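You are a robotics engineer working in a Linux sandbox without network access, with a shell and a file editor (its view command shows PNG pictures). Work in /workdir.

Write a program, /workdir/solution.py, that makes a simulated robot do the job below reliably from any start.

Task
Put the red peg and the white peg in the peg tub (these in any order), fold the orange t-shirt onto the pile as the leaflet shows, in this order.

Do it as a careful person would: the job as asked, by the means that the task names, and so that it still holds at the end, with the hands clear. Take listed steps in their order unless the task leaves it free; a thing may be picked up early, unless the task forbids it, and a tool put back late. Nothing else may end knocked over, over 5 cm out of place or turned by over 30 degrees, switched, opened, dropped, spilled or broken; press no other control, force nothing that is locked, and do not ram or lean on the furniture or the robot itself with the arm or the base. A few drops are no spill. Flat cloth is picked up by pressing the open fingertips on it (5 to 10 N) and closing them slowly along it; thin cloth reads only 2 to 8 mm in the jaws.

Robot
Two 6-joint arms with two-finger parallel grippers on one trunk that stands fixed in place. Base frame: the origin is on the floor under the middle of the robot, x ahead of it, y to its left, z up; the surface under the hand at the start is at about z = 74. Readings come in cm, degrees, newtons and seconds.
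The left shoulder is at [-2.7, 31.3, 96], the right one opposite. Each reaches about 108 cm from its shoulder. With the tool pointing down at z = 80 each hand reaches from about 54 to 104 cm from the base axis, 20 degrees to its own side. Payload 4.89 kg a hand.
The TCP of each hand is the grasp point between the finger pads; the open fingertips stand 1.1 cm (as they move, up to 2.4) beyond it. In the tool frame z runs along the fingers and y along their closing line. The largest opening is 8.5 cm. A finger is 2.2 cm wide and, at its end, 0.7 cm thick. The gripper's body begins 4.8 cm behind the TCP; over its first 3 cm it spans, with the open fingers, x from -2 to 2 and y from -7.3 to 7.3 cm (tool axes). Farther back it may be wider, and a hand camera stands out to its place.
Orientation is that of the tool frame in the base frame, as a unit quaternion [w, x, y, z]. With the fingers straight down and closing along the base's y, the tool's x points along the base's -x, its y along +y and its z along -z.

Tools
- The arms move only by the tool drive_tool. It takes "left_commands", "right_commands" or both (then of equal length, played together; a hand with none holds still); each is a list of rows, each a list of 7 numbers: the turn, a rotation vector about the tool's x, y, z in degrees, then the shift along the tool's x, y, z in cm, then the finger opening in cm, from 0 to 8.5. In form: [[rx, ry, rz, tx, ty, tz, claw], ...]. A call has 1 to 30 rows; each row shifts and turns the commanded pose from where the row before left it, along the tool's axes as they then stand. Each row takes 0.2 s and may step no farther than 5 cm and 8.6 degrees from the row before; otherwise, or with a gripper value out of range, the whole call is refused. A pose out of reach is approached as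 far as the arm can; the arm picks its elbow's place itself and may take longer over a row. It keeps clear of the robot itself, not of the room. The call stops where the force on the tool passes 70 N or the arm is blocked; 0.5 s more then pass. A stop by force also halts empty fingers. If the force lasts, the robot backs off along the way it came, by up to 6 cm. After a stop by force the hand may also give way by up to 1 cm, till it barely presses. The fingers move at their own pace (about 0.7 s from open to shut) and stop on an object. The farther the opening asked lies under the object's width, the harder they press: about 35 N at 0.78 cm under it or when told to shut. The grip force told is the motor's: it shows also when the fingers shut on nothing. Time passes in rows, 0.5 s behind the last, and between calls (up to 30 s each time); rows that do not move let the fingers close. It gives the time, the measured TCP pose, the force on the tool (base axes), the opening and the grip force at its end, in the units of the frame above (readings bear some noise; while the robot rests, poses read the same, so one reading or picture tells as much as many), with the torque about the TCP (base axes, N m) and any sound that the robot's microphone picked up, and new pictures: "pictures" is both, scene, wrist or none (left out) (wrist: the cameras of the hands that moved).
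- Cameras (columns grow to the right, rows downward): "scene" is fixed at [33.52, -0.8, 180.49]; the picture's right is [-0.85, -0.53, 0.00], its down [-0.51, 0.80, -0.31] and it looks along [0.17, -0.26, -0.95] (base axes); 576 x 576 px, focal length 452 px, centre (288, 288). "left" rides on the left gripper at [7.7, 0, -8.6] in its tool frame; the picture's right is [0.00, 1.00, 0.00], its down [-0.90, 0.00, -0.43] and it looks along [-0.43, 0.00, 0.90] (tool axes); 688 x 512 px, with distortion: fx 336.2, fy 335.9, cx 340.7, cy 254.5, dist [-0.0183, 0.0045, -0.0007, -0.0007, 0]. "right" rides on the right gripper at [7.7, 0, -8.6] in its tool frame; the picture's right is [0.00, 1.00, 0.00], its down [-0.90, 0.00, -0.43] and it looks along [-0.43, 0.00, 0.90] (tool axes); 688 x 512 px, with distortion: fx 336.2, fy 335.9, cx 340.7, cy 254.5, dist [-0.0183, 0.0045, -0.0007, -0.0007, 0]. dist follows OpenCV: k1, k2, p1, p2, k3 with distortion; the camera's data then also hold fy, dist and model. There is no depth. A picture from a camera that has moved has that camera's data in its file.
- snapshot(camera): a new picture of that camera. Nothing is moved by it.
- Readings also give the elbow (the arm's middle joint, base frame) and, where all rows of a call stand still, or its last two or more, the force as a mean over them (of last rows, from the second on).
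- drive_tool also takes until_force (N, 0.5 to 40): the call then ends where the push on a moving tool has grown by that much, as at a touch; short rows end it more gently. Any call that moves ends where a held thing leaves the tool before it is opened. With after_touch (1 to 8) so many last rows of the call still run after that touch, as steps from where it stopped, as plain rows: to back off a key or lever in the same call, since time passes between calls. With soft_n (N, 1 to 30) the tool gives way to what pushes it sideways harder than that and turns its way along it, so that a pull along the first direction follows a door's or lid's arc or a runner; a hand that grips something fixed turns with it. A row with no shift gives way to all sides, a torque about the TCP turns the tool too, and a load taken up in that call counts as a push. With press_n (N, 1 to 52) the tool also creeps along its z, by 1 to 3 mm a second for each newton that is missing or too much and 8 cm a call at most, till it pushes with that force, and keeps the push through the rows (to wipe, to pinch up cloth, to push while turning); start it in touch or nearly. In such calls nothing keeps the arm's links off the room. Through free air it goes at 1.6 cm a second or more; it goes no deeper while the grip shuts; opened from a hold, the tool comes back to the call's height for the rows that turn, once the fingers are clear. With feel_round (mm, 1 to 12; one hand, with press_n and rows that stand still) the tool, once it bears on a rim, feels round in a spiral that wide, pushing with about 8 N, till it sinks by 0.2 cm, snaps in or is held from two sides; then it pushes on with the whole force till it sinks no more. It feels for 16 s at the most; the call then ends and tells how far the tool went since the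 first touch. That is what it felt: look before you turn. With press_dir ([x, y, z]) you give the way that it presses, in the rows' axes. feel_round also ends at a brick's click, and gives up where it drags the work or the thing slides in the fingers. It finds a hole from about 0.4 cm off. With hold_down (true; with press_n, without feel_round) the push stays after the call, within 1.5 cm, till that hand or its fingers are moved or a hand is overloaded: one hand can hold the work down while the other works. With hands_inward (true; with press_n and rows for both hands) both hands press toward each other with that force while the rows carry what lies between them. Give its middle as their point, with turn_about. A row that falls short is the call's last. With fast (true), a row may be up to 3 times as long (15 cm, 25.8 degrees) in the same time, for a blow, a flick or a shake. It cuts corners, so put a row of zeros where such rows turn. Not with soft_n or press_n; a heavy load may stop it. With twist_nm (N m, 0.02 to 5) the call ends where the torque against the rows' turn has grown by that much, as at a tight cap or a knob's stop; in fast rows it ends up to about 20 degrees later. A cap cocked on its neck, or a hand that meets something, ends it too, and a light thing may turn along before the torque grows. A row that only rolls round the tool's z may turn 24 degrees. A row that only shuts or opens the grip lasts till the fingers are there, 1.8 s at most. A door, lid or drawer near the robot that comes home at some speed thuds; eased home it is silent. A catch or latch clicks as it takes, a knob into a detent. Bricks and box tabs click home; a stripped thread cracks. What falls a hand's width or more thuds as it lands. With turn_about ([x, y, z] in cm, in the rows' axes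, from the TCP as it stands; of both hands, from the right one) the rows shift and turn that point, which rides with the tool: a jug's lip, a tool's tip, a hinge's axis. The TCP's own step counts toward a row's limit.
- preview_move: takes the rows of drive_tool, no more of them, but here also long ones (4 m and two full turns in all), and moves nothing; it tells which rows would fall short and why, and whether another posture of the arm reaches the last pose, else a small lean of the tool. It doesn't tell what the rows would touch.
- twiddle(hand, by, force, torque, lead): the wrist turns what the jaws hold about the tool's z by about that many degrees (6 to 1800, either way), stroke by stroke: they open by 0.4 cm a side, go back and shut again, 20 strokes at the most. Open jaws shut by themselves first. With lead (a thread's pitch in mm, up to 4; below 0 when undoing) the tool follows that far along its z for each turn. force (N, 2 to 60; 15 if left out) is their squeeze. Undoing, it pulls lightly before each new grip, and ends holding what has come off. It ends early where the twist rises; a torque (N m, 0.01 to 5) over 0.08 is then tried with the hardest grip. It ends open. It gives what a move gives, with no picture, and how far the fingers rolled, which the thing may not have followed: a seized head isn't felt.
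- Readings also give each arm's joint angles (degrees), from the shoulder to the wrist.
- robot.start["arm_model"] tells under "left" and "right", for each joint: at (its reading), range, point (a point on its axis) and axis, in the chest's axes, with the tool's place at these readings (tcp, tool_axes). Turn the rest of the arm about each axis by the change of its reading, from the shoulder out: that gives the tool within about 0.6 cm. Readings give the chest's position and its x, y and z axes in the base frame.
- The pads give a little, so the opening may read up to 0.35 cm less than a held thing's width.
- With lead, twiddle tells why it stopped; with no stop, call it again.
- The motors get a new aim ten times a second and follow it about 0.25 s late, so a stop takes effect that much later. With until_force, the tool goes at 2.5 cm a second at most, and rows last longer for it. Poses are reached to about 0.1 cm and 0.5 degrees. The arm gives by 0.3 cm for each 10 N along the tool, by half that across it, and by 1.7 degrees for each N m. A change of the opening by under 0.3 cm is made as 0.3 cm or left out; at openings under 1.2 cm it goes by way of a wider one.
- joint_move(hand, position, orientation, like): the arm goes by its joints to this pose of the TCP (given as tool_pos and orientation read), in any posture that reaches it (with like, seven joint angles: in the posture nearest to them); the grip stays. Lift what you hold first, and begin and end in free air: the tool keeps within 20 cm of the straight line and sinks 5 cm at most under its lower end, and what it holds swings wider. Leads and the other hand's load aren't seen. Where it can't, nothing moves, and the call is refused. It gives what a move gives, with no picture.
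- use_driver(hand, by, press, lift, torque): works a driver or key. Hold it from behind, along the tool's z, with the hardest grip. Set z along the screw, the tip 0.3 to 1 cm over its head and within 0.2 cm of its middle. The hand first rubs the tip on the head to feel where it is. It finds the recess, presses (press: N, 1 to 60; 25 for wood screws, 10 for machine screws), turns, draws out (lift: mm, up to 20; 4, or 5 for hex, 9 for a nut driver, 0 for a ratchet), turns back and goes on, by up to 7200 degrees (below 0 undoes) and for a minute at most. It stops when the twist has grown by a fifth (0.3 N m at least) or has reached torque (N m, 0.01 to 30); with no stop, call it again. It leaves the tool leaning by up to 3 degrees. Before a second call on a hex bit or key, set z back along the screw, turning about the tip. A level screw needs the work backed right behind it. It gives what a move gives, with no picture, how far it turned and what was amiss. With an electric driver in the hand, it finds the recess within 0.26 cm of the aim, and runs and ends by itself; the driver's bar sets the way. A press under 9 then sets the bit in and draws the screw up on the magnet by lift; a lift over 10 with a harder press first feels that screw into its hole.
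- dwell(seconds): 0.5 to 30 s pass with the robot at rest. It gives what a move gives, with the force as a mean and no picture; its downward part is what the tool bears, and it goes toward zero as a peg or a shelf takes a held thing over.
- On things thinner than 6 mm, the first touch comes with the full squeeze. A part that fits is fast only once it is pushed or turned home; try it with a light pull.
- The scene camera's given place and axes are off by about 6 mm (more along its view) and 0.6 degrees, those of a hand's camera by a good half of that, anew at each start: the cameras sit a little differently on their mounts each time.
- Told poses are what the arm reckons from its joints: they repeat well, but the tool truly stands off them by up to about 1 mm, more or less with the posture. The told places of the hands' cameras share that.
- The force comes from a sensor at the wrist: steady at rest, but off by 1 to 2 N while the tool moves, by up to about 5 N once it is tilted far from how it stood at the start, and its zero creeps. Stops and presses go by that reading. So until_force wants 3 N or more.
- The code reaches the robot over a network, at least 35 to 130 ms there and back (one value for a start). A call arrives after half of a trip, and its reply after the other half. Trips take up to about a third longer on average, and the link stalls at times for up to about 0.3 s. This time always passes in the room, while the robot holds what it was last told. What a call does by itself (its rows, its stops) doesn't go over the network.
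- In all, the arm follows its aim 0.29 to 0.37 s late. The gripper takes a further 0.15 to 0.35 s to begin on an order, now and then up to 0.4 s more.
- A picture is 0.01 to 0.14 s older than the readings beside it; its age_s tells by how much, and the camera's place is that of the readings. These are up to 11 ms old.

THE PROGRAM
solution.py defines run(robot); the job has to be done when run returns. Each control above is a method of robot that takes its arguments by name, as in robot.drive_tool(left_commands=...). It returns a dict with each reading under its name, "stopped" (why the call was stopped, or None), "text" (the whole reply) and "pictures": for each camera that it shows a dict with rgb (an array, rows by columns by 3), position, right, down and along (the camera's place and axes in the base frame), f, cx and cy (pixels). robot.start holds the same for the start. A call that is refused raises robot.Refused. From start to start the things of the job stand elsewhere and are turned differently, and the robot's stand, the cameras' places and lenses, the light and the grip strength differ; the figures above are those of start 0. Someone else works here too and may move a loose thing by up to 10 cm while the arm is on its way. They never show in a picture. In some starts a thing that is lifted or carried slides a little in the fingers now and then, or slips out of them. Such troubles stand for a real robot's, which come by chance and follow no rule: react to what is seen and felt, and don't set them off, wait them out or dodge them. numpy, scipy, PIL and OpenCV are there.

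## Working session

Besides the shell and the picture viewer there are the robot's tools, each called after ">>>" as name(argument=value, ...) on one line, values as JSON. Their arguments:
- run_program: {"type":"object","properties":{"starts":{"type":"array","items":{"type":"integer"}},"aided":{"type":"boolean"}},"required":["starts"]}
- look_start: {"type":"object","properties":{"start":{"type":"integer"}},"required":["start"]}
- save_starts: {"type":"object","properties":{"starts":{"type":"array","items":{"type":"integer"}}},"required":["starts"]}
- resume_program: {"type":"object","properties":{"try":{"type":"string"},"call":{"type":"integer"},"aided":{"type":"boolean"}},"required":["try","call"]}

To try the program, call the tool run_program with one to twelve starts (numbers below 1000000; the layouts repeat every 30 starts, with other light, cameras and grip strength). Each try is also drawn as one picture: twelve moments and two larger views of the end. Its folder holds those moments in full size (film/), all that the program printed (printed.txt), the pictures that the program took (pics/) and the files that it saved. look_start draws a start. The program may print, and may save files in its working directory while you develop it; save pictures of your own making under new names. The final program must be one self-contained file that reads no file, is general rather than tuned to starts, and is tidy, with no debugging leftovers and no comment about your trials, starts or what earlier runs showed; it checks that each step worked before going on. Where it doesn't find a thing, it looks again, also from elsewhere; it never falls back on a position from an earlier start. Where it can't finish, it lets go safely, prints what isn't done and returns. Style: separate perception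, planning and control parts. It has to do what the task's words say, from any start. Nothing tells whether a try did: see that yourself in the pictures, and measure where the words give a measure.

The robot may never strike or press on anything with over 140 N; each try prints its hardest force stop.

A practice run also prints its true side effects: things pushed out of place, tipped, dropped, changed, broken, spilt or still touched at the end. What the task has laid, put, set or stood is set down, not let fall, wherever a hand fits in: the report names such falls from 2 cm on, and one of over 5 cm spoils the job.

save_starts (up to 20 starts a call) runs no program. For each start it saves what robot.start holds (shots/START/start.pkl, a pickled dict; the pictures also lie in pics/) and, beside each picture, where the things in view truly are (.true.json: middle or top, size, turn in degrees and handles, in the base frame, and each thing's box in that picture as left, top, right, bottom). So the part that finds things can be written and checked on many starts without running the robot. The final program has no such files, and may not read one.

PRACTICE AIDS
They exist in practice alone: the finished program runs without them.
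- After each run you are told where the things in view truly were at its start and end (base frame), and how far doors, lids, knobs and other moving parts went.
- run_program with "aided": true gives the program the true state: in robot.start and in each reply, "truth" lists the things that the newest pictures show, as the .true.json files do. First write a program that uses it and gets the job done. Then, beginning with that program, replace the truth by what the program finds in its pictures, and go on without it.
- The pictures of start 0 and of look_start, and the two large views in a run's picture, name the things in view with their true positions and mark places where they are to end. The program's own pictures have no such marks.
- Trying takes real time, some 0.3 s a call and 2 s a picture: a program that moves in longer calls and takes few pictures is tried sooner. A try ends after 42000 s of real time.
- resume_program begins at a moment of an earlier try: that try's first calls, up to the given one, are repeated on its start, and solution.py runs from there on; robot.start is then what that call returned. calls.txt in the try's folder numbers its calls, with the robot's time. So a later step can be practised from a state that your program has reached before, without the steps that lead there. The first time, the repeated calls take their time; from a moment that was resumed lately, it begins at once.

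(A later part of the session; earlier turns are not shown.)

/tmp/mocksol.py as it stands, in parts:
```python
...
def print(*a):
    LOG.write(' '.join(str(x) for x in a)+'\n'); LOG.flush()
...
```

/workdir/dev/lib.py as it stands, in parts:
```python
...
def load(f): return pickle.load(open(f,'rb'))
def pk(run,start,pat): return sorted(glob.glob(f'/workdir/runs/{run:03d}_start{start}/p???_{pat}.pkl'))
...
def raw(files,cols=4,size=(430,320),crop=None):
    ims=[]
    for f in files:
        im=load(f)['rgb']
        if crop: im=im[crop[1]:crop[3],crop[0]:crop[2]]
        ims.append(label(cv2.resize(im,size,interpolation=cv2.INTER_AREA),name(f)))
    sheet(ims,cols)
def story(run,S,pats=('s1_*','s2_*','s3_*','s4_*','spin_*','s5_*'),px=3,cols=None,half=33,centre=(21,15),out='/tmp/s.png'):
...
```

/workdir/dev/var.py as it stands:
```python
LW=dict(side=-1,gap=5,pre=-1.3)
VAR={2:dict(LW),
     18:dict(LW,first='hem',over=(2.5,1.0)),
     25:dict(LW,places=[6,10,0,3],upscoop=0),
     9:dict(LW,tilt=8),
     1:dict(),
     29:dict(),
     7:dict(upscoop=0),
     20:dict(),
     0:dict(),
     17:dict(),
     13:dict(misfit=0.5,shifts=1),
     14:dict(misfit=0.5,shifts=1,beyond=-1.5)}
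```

```bash
cd /workdir; cat dev/instr.py; cat dev/mockall.sh dev/mk.sh; cat runs/013_start159/log.txt | cut -c1-250
```

```text
# ---- dev only
import time, pickle, traceback
LOG=open('log.txt','w'); T0=time.time()
def print(*a):
    LOG.write(' '.join(str(x) for x in a)+'\n'); LOG.flush()
def r1(x): return np.round(np.array(x,float),1).tolist()
_drive=Hands.drive
def drive(s,rows,**how):
    st=_drive(s,rows,**how); S=s.spots(rows)
    print(f"  t={s.reading['time']:.1f} real={time.time()-T0:.0f} n={len(next(iter(rows.values())))} {how or ''} {'STOP '+str(st) if st else ''}",*[f"{h[0]}:{r1(S[h])} w={s.width(h)} F={s.reading[h+'_wrist_force']}" for h in rows])
    if 'short' in s.reading.get('text',''): print('   TEXT',s.reading['text'][:400])
    return st
Hands.drive=drive
NPIC=[0]; TRUTH={}; TAG=['survey']; V={}
SHORT={'stowing the pegs':'peg','spreading the sleeves':'s1','laying the shirt flat':'s2','folding a side in':'s3','folding the hem up':'s4','turning the shirt over':'s5','tucking a side in':'s3t','squaring the shirt':'s6'}
def picture(s,camera,name=''):
    r=s.robot.snapshot(camera=camera); p=dict(r['pictures'][camera])
    p.update({axis:s.frame.direction(p[axis]) for axis in ('right','down','along')},position=s.frame.place(p['position']),on_hand=camera in HANDS)
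    tr={}
    for o in r.get('truth') or []:
        d={k:(s.frame.place(v) if k in('centre','neck','top') else [s.frame.place(c) for c in v] if k.endswith('corners') else v-s.frame.angle if k=='yaw' else v) for k,v in o.items()}
        n=o['name']
        if 'centre' not in o: n+=' top'
        elif n.startswith('folded'): n='pile' if o['centre'][2]>76 else 'pile0'
        tr[n]=d
    TRUTH.update(tr); NPIC[0]+=1; name=SHORT.get(TAG[0],TAG[0])+name; print('   picture',NPIC[0],name,camera)
    if 'orange t-shirt' in tr and name[0]=='s' and name!='survey': print('   truth',name,{k:(r1(v) if k!='lies_open' else v) for k,v in tr['orange t-shirt'].items() if k not in('name','box')})
    if not MOCK: pickle.dump(dict(p,truth=tr,frame=(s.frame.origin,s.frame.angle),time=r.get('time'),spots=s.spots()),open(f'p{NPIC[0]:03d}_{name}_{camera}.pkl','wb'))
    return p
Hands.picture=picture; MOCK=[]
def hook(cls,name):
    def deco(f):
        old=getattr(cls,name); setattr(cls,name,lambda s,*a,**k:f(old,s,*a,**k))
    return deco
@hook(Hands,'can_follow')
def _(old,s,legs):
    pm=s.robot.preview_move; said=[]
    class R:
        Refused=s.robot.Refused
        def preview_move(_,**k):
            try: r=pm(**k)
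            except R.Refused as e: print('   PREVIEW refused',e); raise
            if 'every row is in reach' not in r['text']: print('   PREVIEW',r['text'][:700])
            return r
    robot,s.robot=s.robot,R()
    try: return old(s,legs)
    finally: s.robot=robot
@hook(Router,'best_plan')
def _(old,s,start,moves):
    t=time.time(); p=old(s,start,moves)
    print('   plan',SHORT.get(TAG[0],TAG[0]),s.gap,*(('cost',round(p.cost,1),'pen',round(p.move.penalty,1),{h[0]:r1([*k.point,k.closing]) for h,k in p.move.holds.items()}) if p else ('NONE',)),f'{time.time()-t:.1f}s'); LAST[0]=p or LAST[0]; return p
LAST=[None]
@hook(Job,'approach')
def _(old,s,moves):
    p=old(s,moves); LAST[0]=p
    if MOCK: MOCK[0].planned(p,s)
    return p
@hook(Hands,'pinch')
def _(old,s,hands):
    if V.get('pics',1) and not MOCK:
        for h in hands: s.picture(h,'x0')
    ok=old(s,hands)
    if V.get('pics',1) and not MOCK:
        for h in hands: s.picture(h,'x1')
    return ok
@hook(Hands,'let_go')
def _(old,s,hands,opening,rise):
    if V.get('pics',1) and not MOCK and TAG[0][:4]!='stow':
        for h in hands: s.picture(h,'x2')
    old(s,hands,opening,rise)
    if MOCK: MOCK[0].done(LAST[0],s)
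@hook(Hands,'follow')
def _(old,s,tracks,*a,**k):
    if not MOCK and LAST[0] and TAG[0][:4] in ('turn','fold') and tracks is LAST[0].legs.get('lay') and (TAG[0][:4]=='turn' and V.get('film',1) or TAG[0]=='folding the hem up' and V.get('film4',1)):
        n=len(next(iter(tracks.values()))); cuts=[0,*([n-7,n-4,n-1] if TAG[0][:4]=='turn' else [n-4]),n]
        for i,j in zip(cuts,cuts[1:]):
            if j>i: r=old(s,{h:t[i:j] for h,t in tracks.items()},*a,**k)
            if j<n:
                for c in ('scene',*list(tracks)[:1]): s.picture(c,'hang')
        return r
    r=old(s,tracks,*a,**k)
    if not MOCK and LAST[0] and tracks is LAST[0].legs.get('swing'): s.picture('scene','swing'); s.picture('left','swing')
    return r
@hook(Job,'measure')
def _(old,s,*a,**k):
    o=old(s,*a,**k); r,l=extents(o.points,0,np.arange(2,o.length-1,4.))
    print('MEAS',SHORT.get(TAG[0],TAG[0]),r1(o.frame.origin),round(o.frame.angle,1),'len',r1(o.length),'\n     left',r1(l),'\n     right',r1(r)); return o
@hook(Job,'see_packet')
def _(old,s):
    o,up=old(s); P=s.boxes['pile']; st=np.arange(2,o.length-1,4.)
    print('MEAS',SHORT.get(TAG[0],TAG[0]),'up',up,'off',r1(P.frame.local(o.middle.origin)),round(o.frame.angle-P.frame.angle,1),'len',r1(o.length),'misfit',r1(misfit(o,P)),faults(o,P) if up else '','\n     left',r1(o.edge(1,st)),'\n     right',r1(-o.edge(-1,st))); return o,up
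@hook(Job,'see_pile')
def _(old,s):
    p=old(s); print('PILE',r1(p.frame.origin),r1(p.frame.angle),r1(2*p.half),'true',*([r1(TRUTH['pile']['centre']),r1(wrap(TRUTH['pile']['yaw']+90,180))] if 'pile' in TRUTH else [])); return p
@hook(Job,'see_peg')
def _(old,s,c):
    p,f=old(s,c); T=TRUTH.get(c+' peg'); print('PEG',c,r1(p.origin),r1(p.angle),f,'true',*([r1(T['centre']),r1(T['yaw'])] if T else [])); return p,f
@hook(Job,'survey')
def _(old,s):
    old(s); k=min(LAY,key=lambda k:np.linalg.norm(s.hands.frame.outer(s.place.frame.origin)-LAY[k][3])+np.linalg.norm(s.hands.frame.outer(s.pile_place)-LAY[k][4]))
    V.update(VAR.get(k,{})); print('LAYOUT',k,V,'frame',r1(s.hands.frame.angle),'arms',[r1(a.base[:2]) for a in s.arms.values()])
_run=run
def run(robot):
    try: _run(robot)
    except Exception: print(traceback.format_exc())
    print('END')
@hook(Router,'plan')
def _(old,s,start,move):
    p=old(s,start,move)
    if V.get('verbose'): print('      try',SHORT.get(TAG[0],TAG[0]),round(move.penalty,1),{h[0]:r1([*k.point,k.closing]) for h,k in move.holds.items()},p and round(p.cost,1))
    return p
@hook(Router,'plan')
def _(old,s,start,move):
    p=old(s,start,move)
    if V.get('why')==SHORT.get(TAG[0]) and p is None:
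        legs=s.refined(move)
        for hand,hold in move.holds.items():
            keys=[hold.key(hold.hover,.5),hold.key(0,30)]+[k for l in legs.values() for k in l[hand]]
            for q in (90,-90):
                b=s.arms[hand].bearing(hold.point); y=b+wrap(hold.closing+q-b)
                print('        why',round(move.penalty,1),hand,round(y),[len(s.options(hand,k,y+k.turn).spots) for k in keys])
    return p
cd /workdir; OUT=/tmp/mocksol.py bash dev/mk.sh
printf '%s\n' "$@" | OMP_NUM_THREADS=1 xargs -P2 -n1 python3 -W ignore dev/mock2.py 2>&1 | cut -c1-260
cd /workdir
python3 -c "
import pickle
L=pickle.load(open('dev/layouts.pkl','rb'))
print('LAY=',{k:(float(v['th']),round(float(v['a0']),1),round(float(v['b0']),1),v['T']['orange t-shirt']['centre'][:2],v['T']['pile']['centre'][:2],v['T']['pile']['yaw']) for k,v in L.items()})" > /tmp/lay.py
cat src/[1-5]*.py dev/instr.py /tmp/lay.py dev/var.py "$@" > ${OUT:-solution.py}
  t=4.3 real=13 n=15   l:[45.8, 75.4, 38.0, 40.0, -0.1, -0.0] w=8.51 F=[-0.1, 0.0, -0.3] r:[45.7, -75.5, 37.9, -40.1, -0.1, -0.1] w=8.51 F=[-0.5, -0.6, 0.2]
   picture 1 survey scene
  t=8.5 real=27 n=15   l:[-4.4, 0.9, 56.2, 18.5, 7.6, 2.8] w=8.51 F=[0.3, 0.5, -0.4] r:[54.1, -71.2, 38.0, 4.9, -0.1, 0.2] w=8.51 F=[-0.2, -0.5, 0.1]
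   picture 2 survey left
  t=14.1 real=47 n=18   l:[-51.7, 35.5, 37.9, 84.6, -0.1, -0.2] w=8.51 F=[0.1, 0.0, -0.6] r:[18.2, -5.0, 31.9, 78.0, -1.9, -9.7] w=8.51 F=[0.0, 1.1, -0.1]
   picture 3 survey right
PILE [14.7, -11.4] -0.2 [22.6, 18.5] true [14.7, -11.1, 3.1] 0.0
LAYOUT 9 {'side': -1, 'gap': 5, 'pre': -1.3, 'tilt': 8} frame -45.0 arms [[-56.5, -16.4], [2.9, -75.8]]
  t=17.0 real=58 n=6   l:[-52.1, 35.4, 38.0, 85.1, 0.3, 0.4] w=8.51 F=[0.4, -0.5, -0.3] r:[32.2, -19.7, 51.0, 62.4, 3.6, 6.8] w=8.51 F=[-0.1, -0.7, 0.4]
   picture 4 peg right
  t=20.5 real=71 n=9   l:[-52.0, 35.4, 38.0, 85.1, -0.1, -0.3] w=8.51 F=[0.3, -0.3, -0.7] r:[40.0, -8.6, 20.4, 61.3, -4.8, -8.6] w=8.51 F=[0.3, 0.2, -0.1]
   picture 5 peg right
  t=23.4 real=82 n=6   l:[-51.7, 35.3, 38.0, 85.1, -0.2, 0.2] w=8.51 F=[1.0, 0.0, -0.1] r:[15.8, -6.0, 24.3, 79.6, -1.6, -10.0] w=8.51 F=[0.1, 0.5, -0.5]
   picture 6 peg right
PEG white [18.1, -12.8] 260.0 4.2 true [18.3, -12.3, 5.0] -99.0
   plan peg 2.5 cost 0.1 pen 0.0 {'r': [18.1, -12.8, 350.0]} 0.2s
  t=25.7 real=92 n=5   l:[-52.0, 35.4, 38.0, 85.1, 0.4, -0.2] w=8.51 F=[0.1, 0.3, -0.1] r:[18.0, -12.8, 11.4, 80.2, -0.0, 0.2] w=4.24 F=[-0.7, -0.3, 0.4]
  t=29.0 real=104 n=2 {'until_force': 5} STOP stopped in row 2 (right hand): the force on the tool changed by as much as was asked; the commanded pose now lies on the row's line, as far along as the tool got r:[18.1, -12.7, 5.5, 79.6, -0.2, 0.1] w=4.
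   picture 7 peg right
  t=30.1 real=113 n=2   r:[18.1, -12.7, 5.5, 79.6, 0.0, 0.3] w=4.24 F=[-0.5, -0.4, 0.8]
  t=32.0 real=120 n=2   r:[18.1, -12.6, 14.4, 79.6, 0.0, 0.3] w=4.24 F=[-0.1, -0.4, 0.0]
stowing the pegs: the peg is not between the fingers
  t=34.0 real=127 n=6   l:[-52.0, 35.4, 38.0, 85.1, 0.0, -0.3] w=8.51 F=[-0.5, 0.2, -0.4] r:[40.0, -8.2, 20.3, 61.5, -5.0, -9.2] w=8.51 F=[-0.2, 1.0, -0.3]
   picture 8 peg right
  t=36.8 real=137 n=6   l:[-51.9, 35.4, 38.0, 85.1, -0.2, 0.2] w=8.51 F=[0.2, 0.2, -0.8] r:[15.8, -6.0, 24.3, 79.6, -1.4, -9.6] w=8.51 F=[0.0, 0.6, -0.5]
   picture 9 peg right
PEG white [15.1, -12.8] 258.0 4.2 true [15.2, -12.3, 5.0] -103.0
   plan peg 2.5 cost 0.1 pen 0.0 {'r': [15.1, -12.8, 348.0]} 0.2s
  t=40.0 real=148 n=5   l:[-51.9, 35.4, 37.9, 84.6, 0.4, 0.2] w=8.51 F=[0.6, 0.0, -0.7] r:[14.9, -12.8, 11.5, 78.0, -0.2, 0.1] w=4.24 F=[-0.2, -0.2, 0.1]
  t=43.3 real=162 n=2 {'until_force': 5} STOP stopped in row 2 (right hand): the force on the tool changed by as much as was asked; the commanded pose now lies on the row's line, as far along as the tool got r:[15.1, -12.8, 5.5, 78.0, -0.3, 0.0] w=4.
   picture 10 peg right
  t=44.4 real=171 n=2   r:[15.1, -12.8, 5.5, 78.0, -0.2, 0.1] w=4.24 F=[-0.3, -0.8, 0.3]
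  t=45.5 real=174 n=2   r:[15.1, -12.8, 14.5, 78.0, -0.1, -0.2] w=4.24 F=[0.0, -0.9, -0.5]
stowing the pegs: the peg is not between the fingers
  t=47.4 real=181 n=6   l:[-52.0, 35.3, 38.0, 85.1, -0.2, 0.2] w=8.51 F=[-0.2, 0.2, -0.3] r:[40.0, -8.2, 20.3, 60.9, -4.8, -8.9] w=8.51 F=[-0.1, 0.4, -0.2]
   picture 11 peg right
  t=49.7 real=189 n=6   l:[-52.0, 35.4, 38.0, 85.1, 0.0, -0.3] w=8.51 F=[0.2, 0.1, -0.4] r:[15.6, -6.2, 24.4, 79.9, -1.5, -9.7] w=8.51 F=[0.0, 0.4, 0.1]
   picture 12 peg right
PEG white [15.1, -12.8] 258.0 4.2 true [15.2, -12.3, 5.0] -103.0
   plan peg 2.5 cost 0.1 pen 0.0 {'r': [15.1, -12.8, 348.0]} 0.3s
  t=52.1 real=198 n=5   l:[-51.9, 35.4, 38.0, 84.6, 0.4, 0.2] w=8.51 F=[0.0, -0.3, -0.5] r:[15.0, -12.8, 11.4, 77.9, -0.1, 0.1] w=4.19 F=[-0.1, -0.6, 0.9]
  t=55.4 real=209 n=2 {'until_force': 5} STOP stopped in row 2 (right hand): the force on the tool changed by as much as was asked; the commanded pose now lies on the row's line, as far along as the tool got r:[15.1, -12.8, 5.5, 77.9, -0.2, -0.0] w=4
   picture 13 peg right
  t=56.5 real=217 n=2   r:[15.1, -12.8, 5.5, 77.9, -0.1, 0.1] w=4.19 F=[-0.4, -0.8, 0.1]
  t=57.6 real=221 n=2   r:[15.1, -12.8, 14.5, 77.9, -0.1, 0.1] w=4.19 F=[0.2, -0.6, 0.1]
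stowing the pegs: the peg is not between the fingers
  t=60.4 real=229 n=6   l:[-52.1, 35.3, 38.0, 85.1, -0.2, 0.2] w=8.51 F=[0.5, 0.0, -0.8] r:[40.1, -8.2, 20.2, 61.2, -4.7, -8.8] w=8.51 F=[0.0, 0.5, 0.0]
   picture 14 peg right
  t=62.4 real=236 n=6   l:[-51.9, 35.4, 38.0, 85.1, 0.0, -0.3] w=8.51 F=[0.5, -0.4, -0.8] r:[15.7, -6.1, 24.4, 79.9, -1.5, -10.1] w=8.48 F=[0.5, 0.4, -0.6]
   picture 15 peg right
PEG white [15.1, -12.6] 258.0 4.2 true [15.2, -12.3, 5.0] -103.0
   plan peg 2.5 cost 0.1 pen 0.0 {'r': [15.1, -12.6, 348.0]} 0.2s
  t=64.7 real=246 n=5   l:[-52.0, 35.4, 38.0, 84.7, 0.4, 0.2] w=8.51 F=[0.1, 0.0, -0.4] r:[15.0, -12.5, 11.4, 77.9, -0.4, 0.2] w=4.19 F=[0.2, -0.4, -0.3]
  t=68.1 real=256 n=2 {'until_force': 5} STOP stopped in row 2 (right hand): the force on the tool changed by as much as was asked; the commanded pose now lies on the row's line, as far along as the tool got r:[15.0, -12.6, 5.5, 77.9, -0.0, 0.2] w=4.
   picture 16 peg right
  t=69.2 real=266 n=2   r:[15.0, -12.6, 5.5, 78.0, 0.0, 0.3] w=4.19 F=[-0.4, -0.6, 0.1]
  t=70.2 real=272 n=2   r:[15.1, -12.6, 14.5, 77.9, 0.1, 0.4] w=4.19 F=[0.2, -0.3, -0.3]
stowing the pegs: the peg is not between the fingers
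  t=73.1 real=281 n=6   l:[-52.0, 35.3, 38.0, 84.7, -0.2, 0.1] w=8.51 F=[0.1, 0.2, -0.3] r:[40.0, -8.0, 20.3, 61.2, -4.8, -9.0] w=8.51 F=[-0.1, 0.5, 0.0]
   picture 17 peg right
  t=75.9 real=289 n=6   l:[-51.8, 35.4, 38.0, 85.2, -0.0, -0.4] w=8.51 F=[0.0, -0.1, -0.6] r:[15.8, -6.2, 24.2, 79.7, -1.6, -10.0] w=8.51 F=[-0.2, 0.7, -0.4]
   picture 18 peg right
PEG white [15.1, -12.6] 258.0 4.2 true [15.2, -12.3, 5.0] -103.0
   plan peg 2.5 cost 0.1 pen 0.0 {'r': [15.1, -12.6, 348.0]} 0.2s
  t=79.1 real=300 n=5   l:[-51.9, 35.4, 38.0, 85.2, 0.4, 0.2] w=8.51 F=[0.1, 0.2, -0.2] r:[15.0, -12.6, 11.6, 78.2, -0.2, 0.4] w=4.24 F=[-0.3, -0.2, -0.3]
  t=82.5 real=312 n=2 {'until_force': 5} STOP stopped in row 2 (right hand): the force on the tool changed by as much as was asked; the commanded pose now lies on the row's line, as far along as the tool got r:[15.0, -12.6, 5.4, 77.7, -0.1, -0.2] w=4
   picture 19 peg right
  t=83.6 real=321 n=2   r:[15.0, -12.6, 5.4, 77.7, -0.1, -0.2] w=4.24 F=[-0.4, -0.8, 1.2]
  t=84.7 real=327 n=2   r:[15.0, -12.7, 14.4, 77.7, -0.1, -0.2] w=4.24 F=[0.3, -0.6, -0.4]
stowing the pegs: the peg is not between the fingers
  t=87.5 real=337 n=6   l:[-52.1, 35.3, 38.0, 85.2, -0.2, 0.1] w=8.51 F=[0.1, 0.0, -0.4] r:[40.0, -8.1, 20.3, 61.3, -4.8, -8.7] w=8.48 F=[0.0, 0.6, 0.0]
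   picture 20 peg right
  t=90.3 real=348 n=6   l:[-51.8, 35.4, 38.0, 84.7, 0.4, -0.3] w=8.51 F=[0.1, -0.1, -0.5] r:[15.8, -6.2, 24.3, 79.5, -1.6, -10.0] w=8.48 F=[-0.1, 0.3, 0.0]
   picture 21 peg right
PEG white [15.1, -12.6] 258.0 4.2 true [15.2, -12.3, 5.0] -103.0
   plan peg 2.5 cost 0.1 pen 0.0 {'r': [15.1, -12.6, 348.0]} 0.4s
  t=93.4 real=360 n=5   l:[-51.9, 35.4, 38.0, 84.7, -0.2, 0.1] w=8.51 F=[-0.1, -0.3, -0.2] r:[15.1, -12.5, 11.5, 78.1, -0.1, 0.3] w=4.24 F=[-0.1, 0.0, -0.3]
  t=96.8 real=372 n=2 {'until_force': 5} STOP stopped in row 2 (right hand): the force on the tool changed by as much as was asked; the commanded pose now lies on the row's line, as far along as the tool got r:[15.1, -12.6, 5.5, 78.1, -0.1, -0.2] w=4
   picture 22 peg right
  t=97.9 real=382 n=2   r:[15.0, -12.6, 5.5, 78.1, -0.1, -0.2] w=4.24 F=[-0.3, -0.6, 1.0]
  t=98.9 real=387 n=2   r:[15.0, -12.6, 14.5, 78.1, -0.0, -0.3] w=4.24 F=[-0.3, -0.4, -0.1]
stowing the pegs: the peg is not between the fingers
  t=101.8 real=395 n=6   l:[-52.0, 35.3, 38.0, 85.1, -0.2, 0.1] w=8.51 F=[0.4, -0.4, -0.2] r:[40.1, -8.2, 20.2, 61.4, -4.8, -8.7] w=8.51 F=[-0.3, 0.2, -0.4]
   picture 23 peg right
  t=104.7 real=407 n=6   l:[-51.9, 35.5, 38.0, 85.2, 0.4, 0.2] w=8.51 F=[-0.1, 0.1, -0.2] r:[15.6, -6.0, 24.5, 79.4, -1.9, -9.6] w=8.51 F=[0.0, -0.2, -0.2]
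   picture 24 peg right
PEG white [15.1, -12.8] 258.0 4.2 true [15.2, -12.3, 5.0] -103.0
   plan peg 2.5 cost 0.1 pen 0.0 {'r': [15.1, -12.8, 348.0]} 0.3s
  t=107.1 real=417 n=5   l:[-51.9, 35.4, 38.0, 84.7, -0.2, -0.4] w=8.51 F=[0.4, 0.0, -0.9] r:[15.2, -12.9, 11.4, 78.0, 0.4, -0.1] w=4.19 F=[-0.6, -0.3, -0.7]
  t=110.5 real=430 n=2 {'until_force': 5} STOP stopped in row 2 (right hand): the force on the tool changed by as much as was asked; the commanded pose now lies on the row's line, as far along as the tool got r:[15.0, -12.8, 5.4, 78.0, -0.2, -0.1] w=
   picture 25 peg right
  t=111.6 real=441 n=2   r:[15.0, -12.8, 5.5, 78.0, -0.1, -0.2] w=4.19 F=[-0.4, -0.6, 0.4]
  t=112.7 real=447 n=2   r:[15.0, -12.9, 14.5, 78.0, -0.1, -0.2] w=4.19 F=[-0.5, -0.4, -0.5]
stowing the pegs: the peg is not between the fingers
  t=115.6 real=457 n=6   l:[-52.0, 35.3, 38.0, 85.1, 0.4, 0.2] w=8.51 F=[-0.2, -0.4, -0.6] r:[40.1, -8.2, 20.2, 61.5, -4.9, -8.5] w=8.51 F=[0.0, 0.4, 0.0]
   picture 26 peg right
  t=117.7 real=466 n=6   l:[-52.0, 35.4, 38.0, 84.7, -0.1, -0.3] w=8.51 F=[0.1, -0.2, -0.3] r:[15.7, -5.9, 24.4, 79.2, -1.7, -9.8] w=8.51 F=[0.1, 0.2, -0.9]
   picture 27 peg right
PEG white [15.1, -12.6] 258.0 4.2 true [15.2, -12.3, 5.0] -103.0
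   plan peg 2.5 cost 0.1 pen 0.0 {'r': [15.1, -12.6, 348.0]} 0.3s
  t=120.0 real=477 n=5   l:[-51.9, 35.3, 38.1, 85.1, -0.3, 0.1] w=8.51 F=[0.0, 0.0, -0.8] r:[15.0, -12.7, 11.5, 78.2, -0.1, -0.5] w=4.19 F=[-0.3, -0.5, 0.2]
  t=123.4 real=490 n=2 {'until_force': 5} STOP stopped in row 2 (right hand): the force on the tool changed by as much as was asked; the commanded pose now lies on the row's line, as far along as the tool got r:[15.1, -12.6, 5.4, 78.4, -0.4, 0.1] w=4
   picture 28 peg right
  t=124.6 real=501 n=2   r:[15.1, -12.6, 5.5, 78.4, -0.3, 0.0] w=4.24 F=[-0.7, -1.1, 0.8]
  t=125.6 real=508 n=2   r:[15.0, -12.6, 14.5, 78.2, -0.3, 0.0] w=4.19 F=[-0.5, -0.7, 0.0]
stowing the pegs: the peg is not between the fingers
  t=128.4 real=518 n=6   l:[-52.0, 35.3, 38.0, 85.1, -0.3, 0.1] w=8.51 F=[-0.1, 0.3, -0.5] r:[40.1, -8.3, 20.4, 61.0, -4.6, -8.4] w=8.51 F=[0.0, 0.4, -0.4]
   picture 29 peg right
  t=130.6 real=527 n=6   l:[-51.9, 35.4, 38.0, 85.1, 0.3, -0.2] w=8.51 F=[0.0, 0.1, -0.3] r:[15.5, -6.0, 24.5, 79.3, -1.8, -10.0] w=8.51 F=[0.7, 0.2, -0.4]
   picture 30 peg right
PEG white [15.1, -12.6] 258.0 4.2 true [15.2, -12.3, 5.0] -103.0
   plan peg 2.5 cost 0.1 pen 0.0 {'r': [15.1, -12.6, 348.0]} 0.3s
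  t=133.1 real=539 n=5   l:[-51.9, 35.4, 38.0, 84.6, 0.2, 0.2] w=8.51 F=[0.3, 0.1, -0.4] r:[15.2, -12.6, 11.3, 78.4, -0.2, 0.1] w=4.24 F=[0.3, -0.4, -0.8]
  t=136.4 real=552 n=2 {'until_force': 5} STOP stopped in row 2 (right hand): the force on the tool changed by as much as was asked; the commanded pose now lies on the row's line, as far along as the tool got r:[15.1, -12.6, 5.5, 77.8, -0.3, 0.0] w=4
   picture 31 peg right
  t=138.4 real=568 n=2   r:[15.1, -12.6, 5.5, 77.9, -0.2, 0.1] w=4.24 F=[-0.2, -0.6, -0.1]
  t=139.4 real=575 n=2   r:[15.2, -12.5, 14.4, 77.8, 0.3, -0.0] w=4.24 F=[0.0, -0.3, -0.9]
stowing the pegs: the peg is not between the fingers
  t=141.6 real=582 n=6   l:[-51.9, 35.3, 38.0, 85.1, 0.2, 0.2] w=8.51 F=[0.3, -0.1, -0.5] r:[40.0, -8.2, 20.1, 61.3, -4.9, -8.8] w=8.51 F=[0.4, 0.2, -0.9]
   picture 32 peg right
Not done: put the pegs in the tub; fold the shirt onto the pile (stowing the pegs did not work).
  t=146.6 real=599 n=15   l:[-51.9, 35.4, 38.0, 85.1, -0.4, 0.0] w=8.51 F=[0.1, 0.4, -0.6] r:[54.9, -71.1, 38.1, 5.1, -0.3, 0.0] w=8.51 F=[-0.2, -0.7, -0.1]
END
```

```bash
cd /workdir; cat > /tmp/a.py <<'E'
from lib import *
fs=[pk(13,159,'*')[i] for i in (5,6,8,9)]
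for f in fs:
    T=load(f)['truth']; print({k:(np.round(v['centre'],1),v.get('yaw'),v.get('size')) for k,v in T.items() if 'peg' in k and 'centre' in v})
raw(fs,2,size=(688,512))
E
dev/py /tmp/a.py
```

```text
{'red peg': (array([11.8, -9.1,  5. ]), np.float64(-79.0), [8.4, 2.1, 1.6]), 'white peg': (array([ 18.3, -12.3,   5. ]), np.float64(-99.0), [8.4, 2.1, 1.6]), 'peg tub': (array([ 37.7, -12.8,   2.5]), np.float64(-105.0), [14.0, 11.0, 5.0])}
{'red peg': (array([11.8, -9.1,  4.9]), np.float64(-79.0), [8.4, 2.1, 1.6]), 'white peg': (array([ 15.2, -12.3,   4.9]), np.float64(-103.0), [8.4, 2.1, 1.6]), 'peg tub': (array([ 37.7, -12.8,   2.5]), np.float64(-105.0), [14.0, 11.0, 5.0])}
{'red peg': (array([11.8, -9.1,  5. ]), np.float64(-79.0), [8.4, 2.1, 1.6]), 'white peg': (array([ 15.2, -12.3,   5. ]), np.float64(-103.0), [8.4, 2.1, 1.6]), 'peg tub': (array([ 37.7, -12.8,   2.5]), np.float64(-105.0), [14.0, 11.0, 5.0])}
{'red peg': (array([11.8, -9.1,  4.9]), np.float64(-79.0), [8.4, 2.1, 1.6]), 'white peg': (array([ 15.2, -12.3,   4.9]), np.float64(-103.0), [8.4, 2.1, 1.6]), 'peg tub': (array([ 37.7, -12.8,   2.5]), np.float64(-105.0), [14.0, 11.0, 5.0])}
```

View /tmp/s.png

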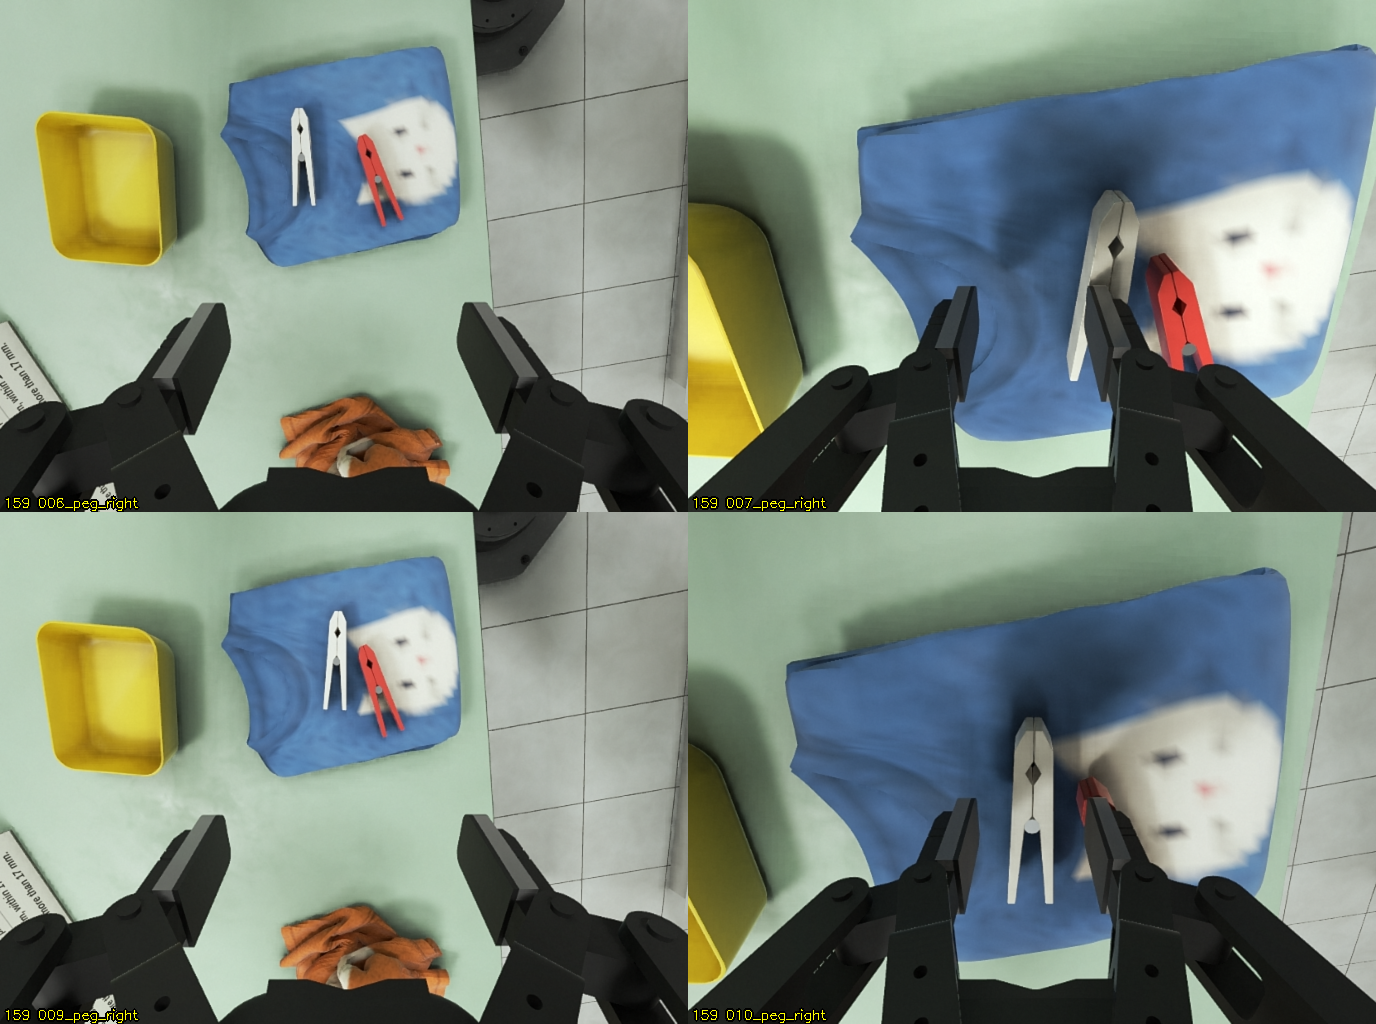

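```bash
cd /workdir; for s in 157 150 167; do echo "=== $s"; grep -vE "^  t=|picture|PEG|plan peg|truth" runs/013_start$s/log.txt | cut -c1-220; done
```

```text
=== 157
PILE [13.9, -11.1] 1.3 [22.8, 18.8] true [13.7, -11.2, 3.1] 1.5
LAYOUT 7 {'upscoop': 0} frame -45.5 arms [[-61.8, -12.3], [-1.9, -71.2]]
PILE [13.9, -11.2] 1.3 [22.8, 18.8] true [13.7, -11.2, 3.1] 1.5
   plan s1 2.5 cost 15.9 pen 0 {'l': [7.6, 28.9, 234.1], 'r': [23.7, 18.5, 234.1]} 2.1s
   plan s2 2.5 cost 80.8 pen 5 {'l': [13.5, 35.2, 178.6], 'r': [12.8, 10.7, 178.6]} 6.8s
   plan s2 2.5 cost 79.3 pen 5 {'l': [3.1, 35.9, 180.6], 'r': [3.4, 8.5, 180.6]} 6.8s
   plan s2 2.5 cost 79.3 pen 5 {'l': [3.1, 37.7, 181.4], 'r': [3.8, 9.5, 181.4]} 6.9s
Not done: fold the shirt onto the pile (laying the shirt flat did not work).
END
=== 150
PILE [14.3, -9.5] 5.1 [23.0, 19.1] true [14.6, -9.7, 3.1] 5.0
LAYOUT 0 {} frame 0.0 arms [[-19.6, 83.0], [-19.6, -1.0]]
PILE [14.3, -9.5] 5.6 [23.0, 19.0] true [14.6, -9.7, 3.1] 5.0
   plan s1 2.5 cost 2.7 pen 0 {'l': [6.6, 41.6, 207.4], 'r': [16.7, 24.7, 207.4]} 1.4s
   plan s2 2.5 cost 6.3 pen 0 {'l': [11.2, 41.7, 175.4], 'r': [9.0, 15.5, 175.4]} 1.7s
   plan s2 2.5 cost 3.7 pen 0 {'l': [34.5, 49.2, 89.5], 'r': [5.3, 43.2, 89.5]} 1.0s
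MEAS s3 [2.8, 28.3] -0.7 len 43.6 
     left [15.7, 15.9, 16.0, 16.0, 16.1, 15.7, 16.2, 21.4, 21.3, 17.1, 8.8] 
     right [-16.3, -16.3, -16.0, -16.0, -15.9, -15.9, -18.6, -21.4, -22.9, -16.9, -4.6]
   plan s3 2.5 cost 4.4 pen 0 {'r': [35.7, 5.8, 269.3], 'l': [5.5, 12.8, 269.3]} 5.4s
MEAS s3 [2.0, 27.4] -0.0 len 44.0 
     left [15.6, 16.0, 16.0, 16.0, 16.0, 15.8, 16.0, 21.0, 21.6, 17.6, 9.6] 
     right [-9.2, -9.8, -9.8, -9.8, -9.6, -9.6, -9.4, -9.4, -10.0, -10.0, -4.8]
MEAS s3t [2.2, 27.5] -0.2 len 43.8 
     left [15.6, 16.0, 16.0, 16.0, 16.0, 15.9, 16.3, 21.5, 21.7, 17.5, 9.3] 
     right [-9.4, -9.6, -9.8, -9.8, -9.6, -9.5, -9.3, -9.3, -9.9, -9.9, -4.5]
MEAS s3 [2.2, 27.2] 0.7 len 43.9 
     left [15.8, 16.2, 16.1, 16.1, 16.0, 15.8, 15.7, 20.3, 21.6, 17.6, 9.3] 
     right [-9.2, -9.6, -9.7, -9.7, -9.6, -9.6, -9.5, -9.5, -10.2, -10.2, -4.9]
   plan s3 2.5 cost 4.1 pen 0 {'l': [33.6, 49.1, 90.7], 'r': [4.7, 42.3, 90.7]} 1.2s
MEAS s3 [1.7, 27.6] 0.3 len 44.2 
     left [9.3, 10.1, 10.2, 10.2, 10.2, 10.2, 10.2, 10.1, 10.1, 9.9, 9.7] 
     right [-9.1, -9.7, -9.6, -9.6, -9.6, -9.6, -9.4, -9.7, -10.1, -10.1, -5.1]
MEAS s3t [1.7, 27.6] 0.2 len 44.2 
     left [9.2, 10.0, 10.2, 10.2, 10.2, 10.2, 10.2, 10.2, 10.2, 9.9, 9.7] 
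     right [-9.2, -9.6, -9.6, -9.6, -9.6, -9.6, -9.4, -9.6, -10.0, -10.1, -5.3]
   plan s3t 2.5 cost 0.1 pen 0.0 {'l': [21.7, 35.9, 90.2]} 0.6s
MEAS s3t [1.8, 27.7] 0.0 len 44.0 
     left [9.2, 10.2, 10.2, 10.2, 10.0, 9.8, 10.0, 10.2, 10.2, 10.2, 9.4] 
     right [-9.2, -9.6, -9.6, -9.6, -9.6, -9.6, -9.4, -9.6, -10.0, -10.0, -5.0]
   plan s3t 2.5 cost 0.1 pen 0.0 {'l': [23.7, 35.9, 90.0]} 0.6s
MEAS s3t [2.0, 27.7] 0.1 len 43.0 
     left [9.0, 10.2, 10.0, 9.6, 9.0, 8.2, 9.4, 10.0, 10.5, 10.9, 7.1] 
     right [-9.2, -9.6, -9.6, -9.6, -9.6, -9.4, -9.4, -9.2, -9.7, -9.5, -4.1]
MEAS s4 [2.0, 27.7] 0.4 len 43.0 
     left [8.9, 10.1, 9.9, 9.4, 8.8, 8.0, 9.2, 9.7, 10.1, 10.7, 6.8] 
     right [-9.3, -9.7, -9.7, -9.8, -9.8, -9.8, -9.6, -9.5, -9.9, -9.7, -4.4]
   plan s4 2.5 cost 8.4 pen 0.0 {'l': [3.2, 35.7, 180.4], 'r': [2.6, 20.3, 180.4]} 2.3s
folding the hem up: the fingers did not get the cloth
MEAS s4 [1.2, 27.5] 0.7 len 43.9 
     left [8.7, 9.9, 9.8, 9.6, 9.1, 8.7, 9.4, 9.8, 10.1, 10.3, 9.2] 
     right [-9.3, -9.7, -9.8, -9.8, -9.7, -9.7, -9.6, -9.6, -10.1, -9.9, -5.2]
   plan s4 2.5 cost 8.9 pen 0.0 {'l': [2.4, 35.0, 180.7], 'r': [2.0, 20.0, 180.7]} 2.1s
folding the hem up: the fingers did not get the cloth
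MEAS s4 [1.2, 27.3] 1.0 len 43.7 
     left [8.7, 9.8, 9.8, 9.7, 9.2, 8.8, 9.5, 9.8, 10.1, 10.3, 9.2] 
     right [-9.3, -9.8, -9.6, -9.7, -9.6, -9.7, -9.5, -9.6, -10.1, -9.9, -5.2]
   plan s4 2.5 cost 9.1 pen 0.0 {'l': [2.8, 35.2, 181.0], 'r': [2.0, 19.8, 181.0]} 2.1s
folding the hem up: the fingers did not get the cloth
MEAS s4 [1.2, 27.4] 1.0 len 43.9 
     left [8.9, 9.8, 9.9, 9.9, 9.4, 8.7, 9.4, 9.8, 10.1, 10.2, 9.2] 
     right [-9.4, -9.8, -9.9, -9.8, -9.6, -9.7, -9.6, -9.6, -10.1, -10.0, -5.2]
Not done: fold the shirt onto the pile (folding the hem up did not work).
END
=== 167
PILE [14.2, -10.4] 2.9 [23.2, 19.0] true [14.5, -10.4, 3.1] 3.0
LAYOUT 17 {} frame 0.0 arms [[-20.0, 33.4], [-20.0, -50.6]]
stowing the pegs: the peg is not between the fingers
PILE [14.1, -10.4] 3.0 [23.0, 19.0] true [14.5, -10.4, 3.1] 3.0
   plan s1 2.5 cost 2.7 pen 0 {'l': [14.6, 39.6, 186.7], 'r': [17.9, 21.0, 186.7]} 1.0s
   plan s2 2.5 cost 22.6 pen 0 {'l': [12.4, 38.0, 176.4], 'r': [10.8, 11.9, 176.4]} 4.2s
   plan s2 2.5 NONE 35.9s
MEAS s3 [2.9, 25.4] -0.7 len 42.3 
     left [15.8, 15.6, 15.7, 15.7, 15.8, 15.8, 19.1, 21.3, 20.0, 15.4] 
     right [-15.4, -15.6, -15.5, -15.7, -15.6, -15.8, -19.9, -21.5, -20.8, -14.8]
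   plan s3 2.5 cost 3.3 pen 0 {'l': [35.1, 3.3, 269.3], 'r': [5.8, 10.7, 269.3]} 1.6s
MEAS s3 [-0.6, 10.0] 18.7 len 42.1 
     left [7.1, 15.8, 15.7, 15.7, 15.7, 15.7, 17.0, 21.1, 21.6, 16.7] 
     right [-9.1, -8.8, -10.5, -12.8, -14.5, -19.0, -21.7, -22.7, -14.1, -8.2]
   plan s3 2.5 cost 1.8 pen 0 {'l': [33.9, -2.1, 288.7]} 0.6s
MEAS s3 [-0.7, 10.1] 18.8 len 42.1 
     left [6.0, 15.5, 15.7, 15.7, 15.7, 15.7, 17.5, 21.0, 21.7, 17.0] 
     right [-9.0, -8.5, -9.4, -9.6, -9.5, -9.4, -9.4, -9.6, -9.7, -9.9]
MEAS s3t [-0.7, 10.1] 18.9 len 42.1 
     left [6.0, 15.6, 15.7, 15.8, 15.7, 15.7, 17.4, 21.0, 21.6, 16.9] 
     right [-9.0, -8.5, -9.4, -9.7, -9.4, -9.4, -9.4, -9.6, -9.7, -9.9]
MEAS s3 [-0.6, 10.6] 17.3 len 41.8 
     left [6.1, 15.4, 15.6, 15.6, 15.7, 15.8, 19.8, 21.9, 21.4, 16.3] 
     right [-9.4, -8.8, -9.5, -9.7, -9.4, -9.2, -9.2, -9.3, -9.2, -9.2]
   plan s3 2.5 cost 12.1 pen 0 {'l': [22.8, 41.2, 107.3], 'r': [1.0, 26.4, 107.3]} 10.0s
MEAS s3 [-0.6, 9.9] 17.3 len 41.0 
     left [8.3, 9.0, 8.8, 8.8, 9.0, 8.8, 8.4, 9.2, 9.6, 10.0] 
     right [-9.4, -9.0, -9.7, -9.8, -9.4, -9.0, -8.6, -8.2, -7.6, -7.1]
MEAS s3t [-0.5, 9.9] 17.3 len 41.1 
     left [8.4, 9.0, 8.8, 8.8, 9.0, 8.8, 8.4, 9.2, 9.6, 9.9] 
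     right [-9.4, -8.9, -9.6, -9.7, -9.4, -9.0, -8.5, -8.2, -7.7, -7.1]
MEAS s4 [-0.5, 9.2] 19.1 len 41.0 
     left [8.9, 9.5, 9.3, 9.1, 9.1, 8.9, 8.2, 8.8, 9.2, 9.6] 
     right [-8.8, -8.5, -9.2, -9.5, -9.2, -9.0, -8.6, -8.4, -7.9, -7.5]
   plan s4 2.5 cost 12.1 pen 0.0 {'l': [0.3, 16.9, 199.1], 'r': [1.6, 2.7, 199.1]} 3.8s
folding the hem up: a move was stopped: stopped in row 7 (right hand): the held thing left the tool; the commanded pose is now the measured one
MEAS s4 [-2.0, 9.3] 21.8 len 31.6 
     left [5.5, 10.3, 8.2, 8.3, 8.5, 8.7, 8.6, 8.5] 
     right [-5.7, -7.5, -8.2, -8.4, -8.7, -8.7, -8.5, -7.5]
   plan s4 2.5 cost 16.7 pen 0.0 {'l': [0.3, 16.6, 201.8], 'r': [0.5, 5.8, 201.8]} 14.7s
folding the hem up: the fingers did not get the cloth
MEAS s4 [-1.9, 10.3] 19.6 len 31.1 
     left [6.3, 8.3, 8.4, 8.4, 8.7, 8.7, 8.6, 7.9] 
     right [-7.7, -8.3, -8.4, -8.5, -8.7, -8.7, -8.5, -6.5]
   plan s4 2.5 cost 15.5 pen 0.0 {'l': [0.3, 16.9, 199.6], 'r': [0.4, 4.9, 199.6]} 13.8s
folding the hem up: the fingers did not get the cloth
MEAS s4 [-1.5, 10.8] 18.7 len 29.3 
     left [6.7, 8.4, 8.4, 8.1, 8.5, 8.6, 8.7] 
     right [-8.1, -8.3, -8.2, -8.5, -8.6, -8.5, -8.4]
Not done: fold the shirt onto the pile (folding the hem up did not work).
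END
```

```bash
cd /workdir; cat > /tmp/a.py <<'E'
from lib import *
story(13,[157,150,167],pats=('s1_*','s2_*','s3_*','s3t_*','s4_*','s5_*','s6_*'),px=4,cols=6)
E
dev/py /tmp/a.py
```

```text
(no output)
```

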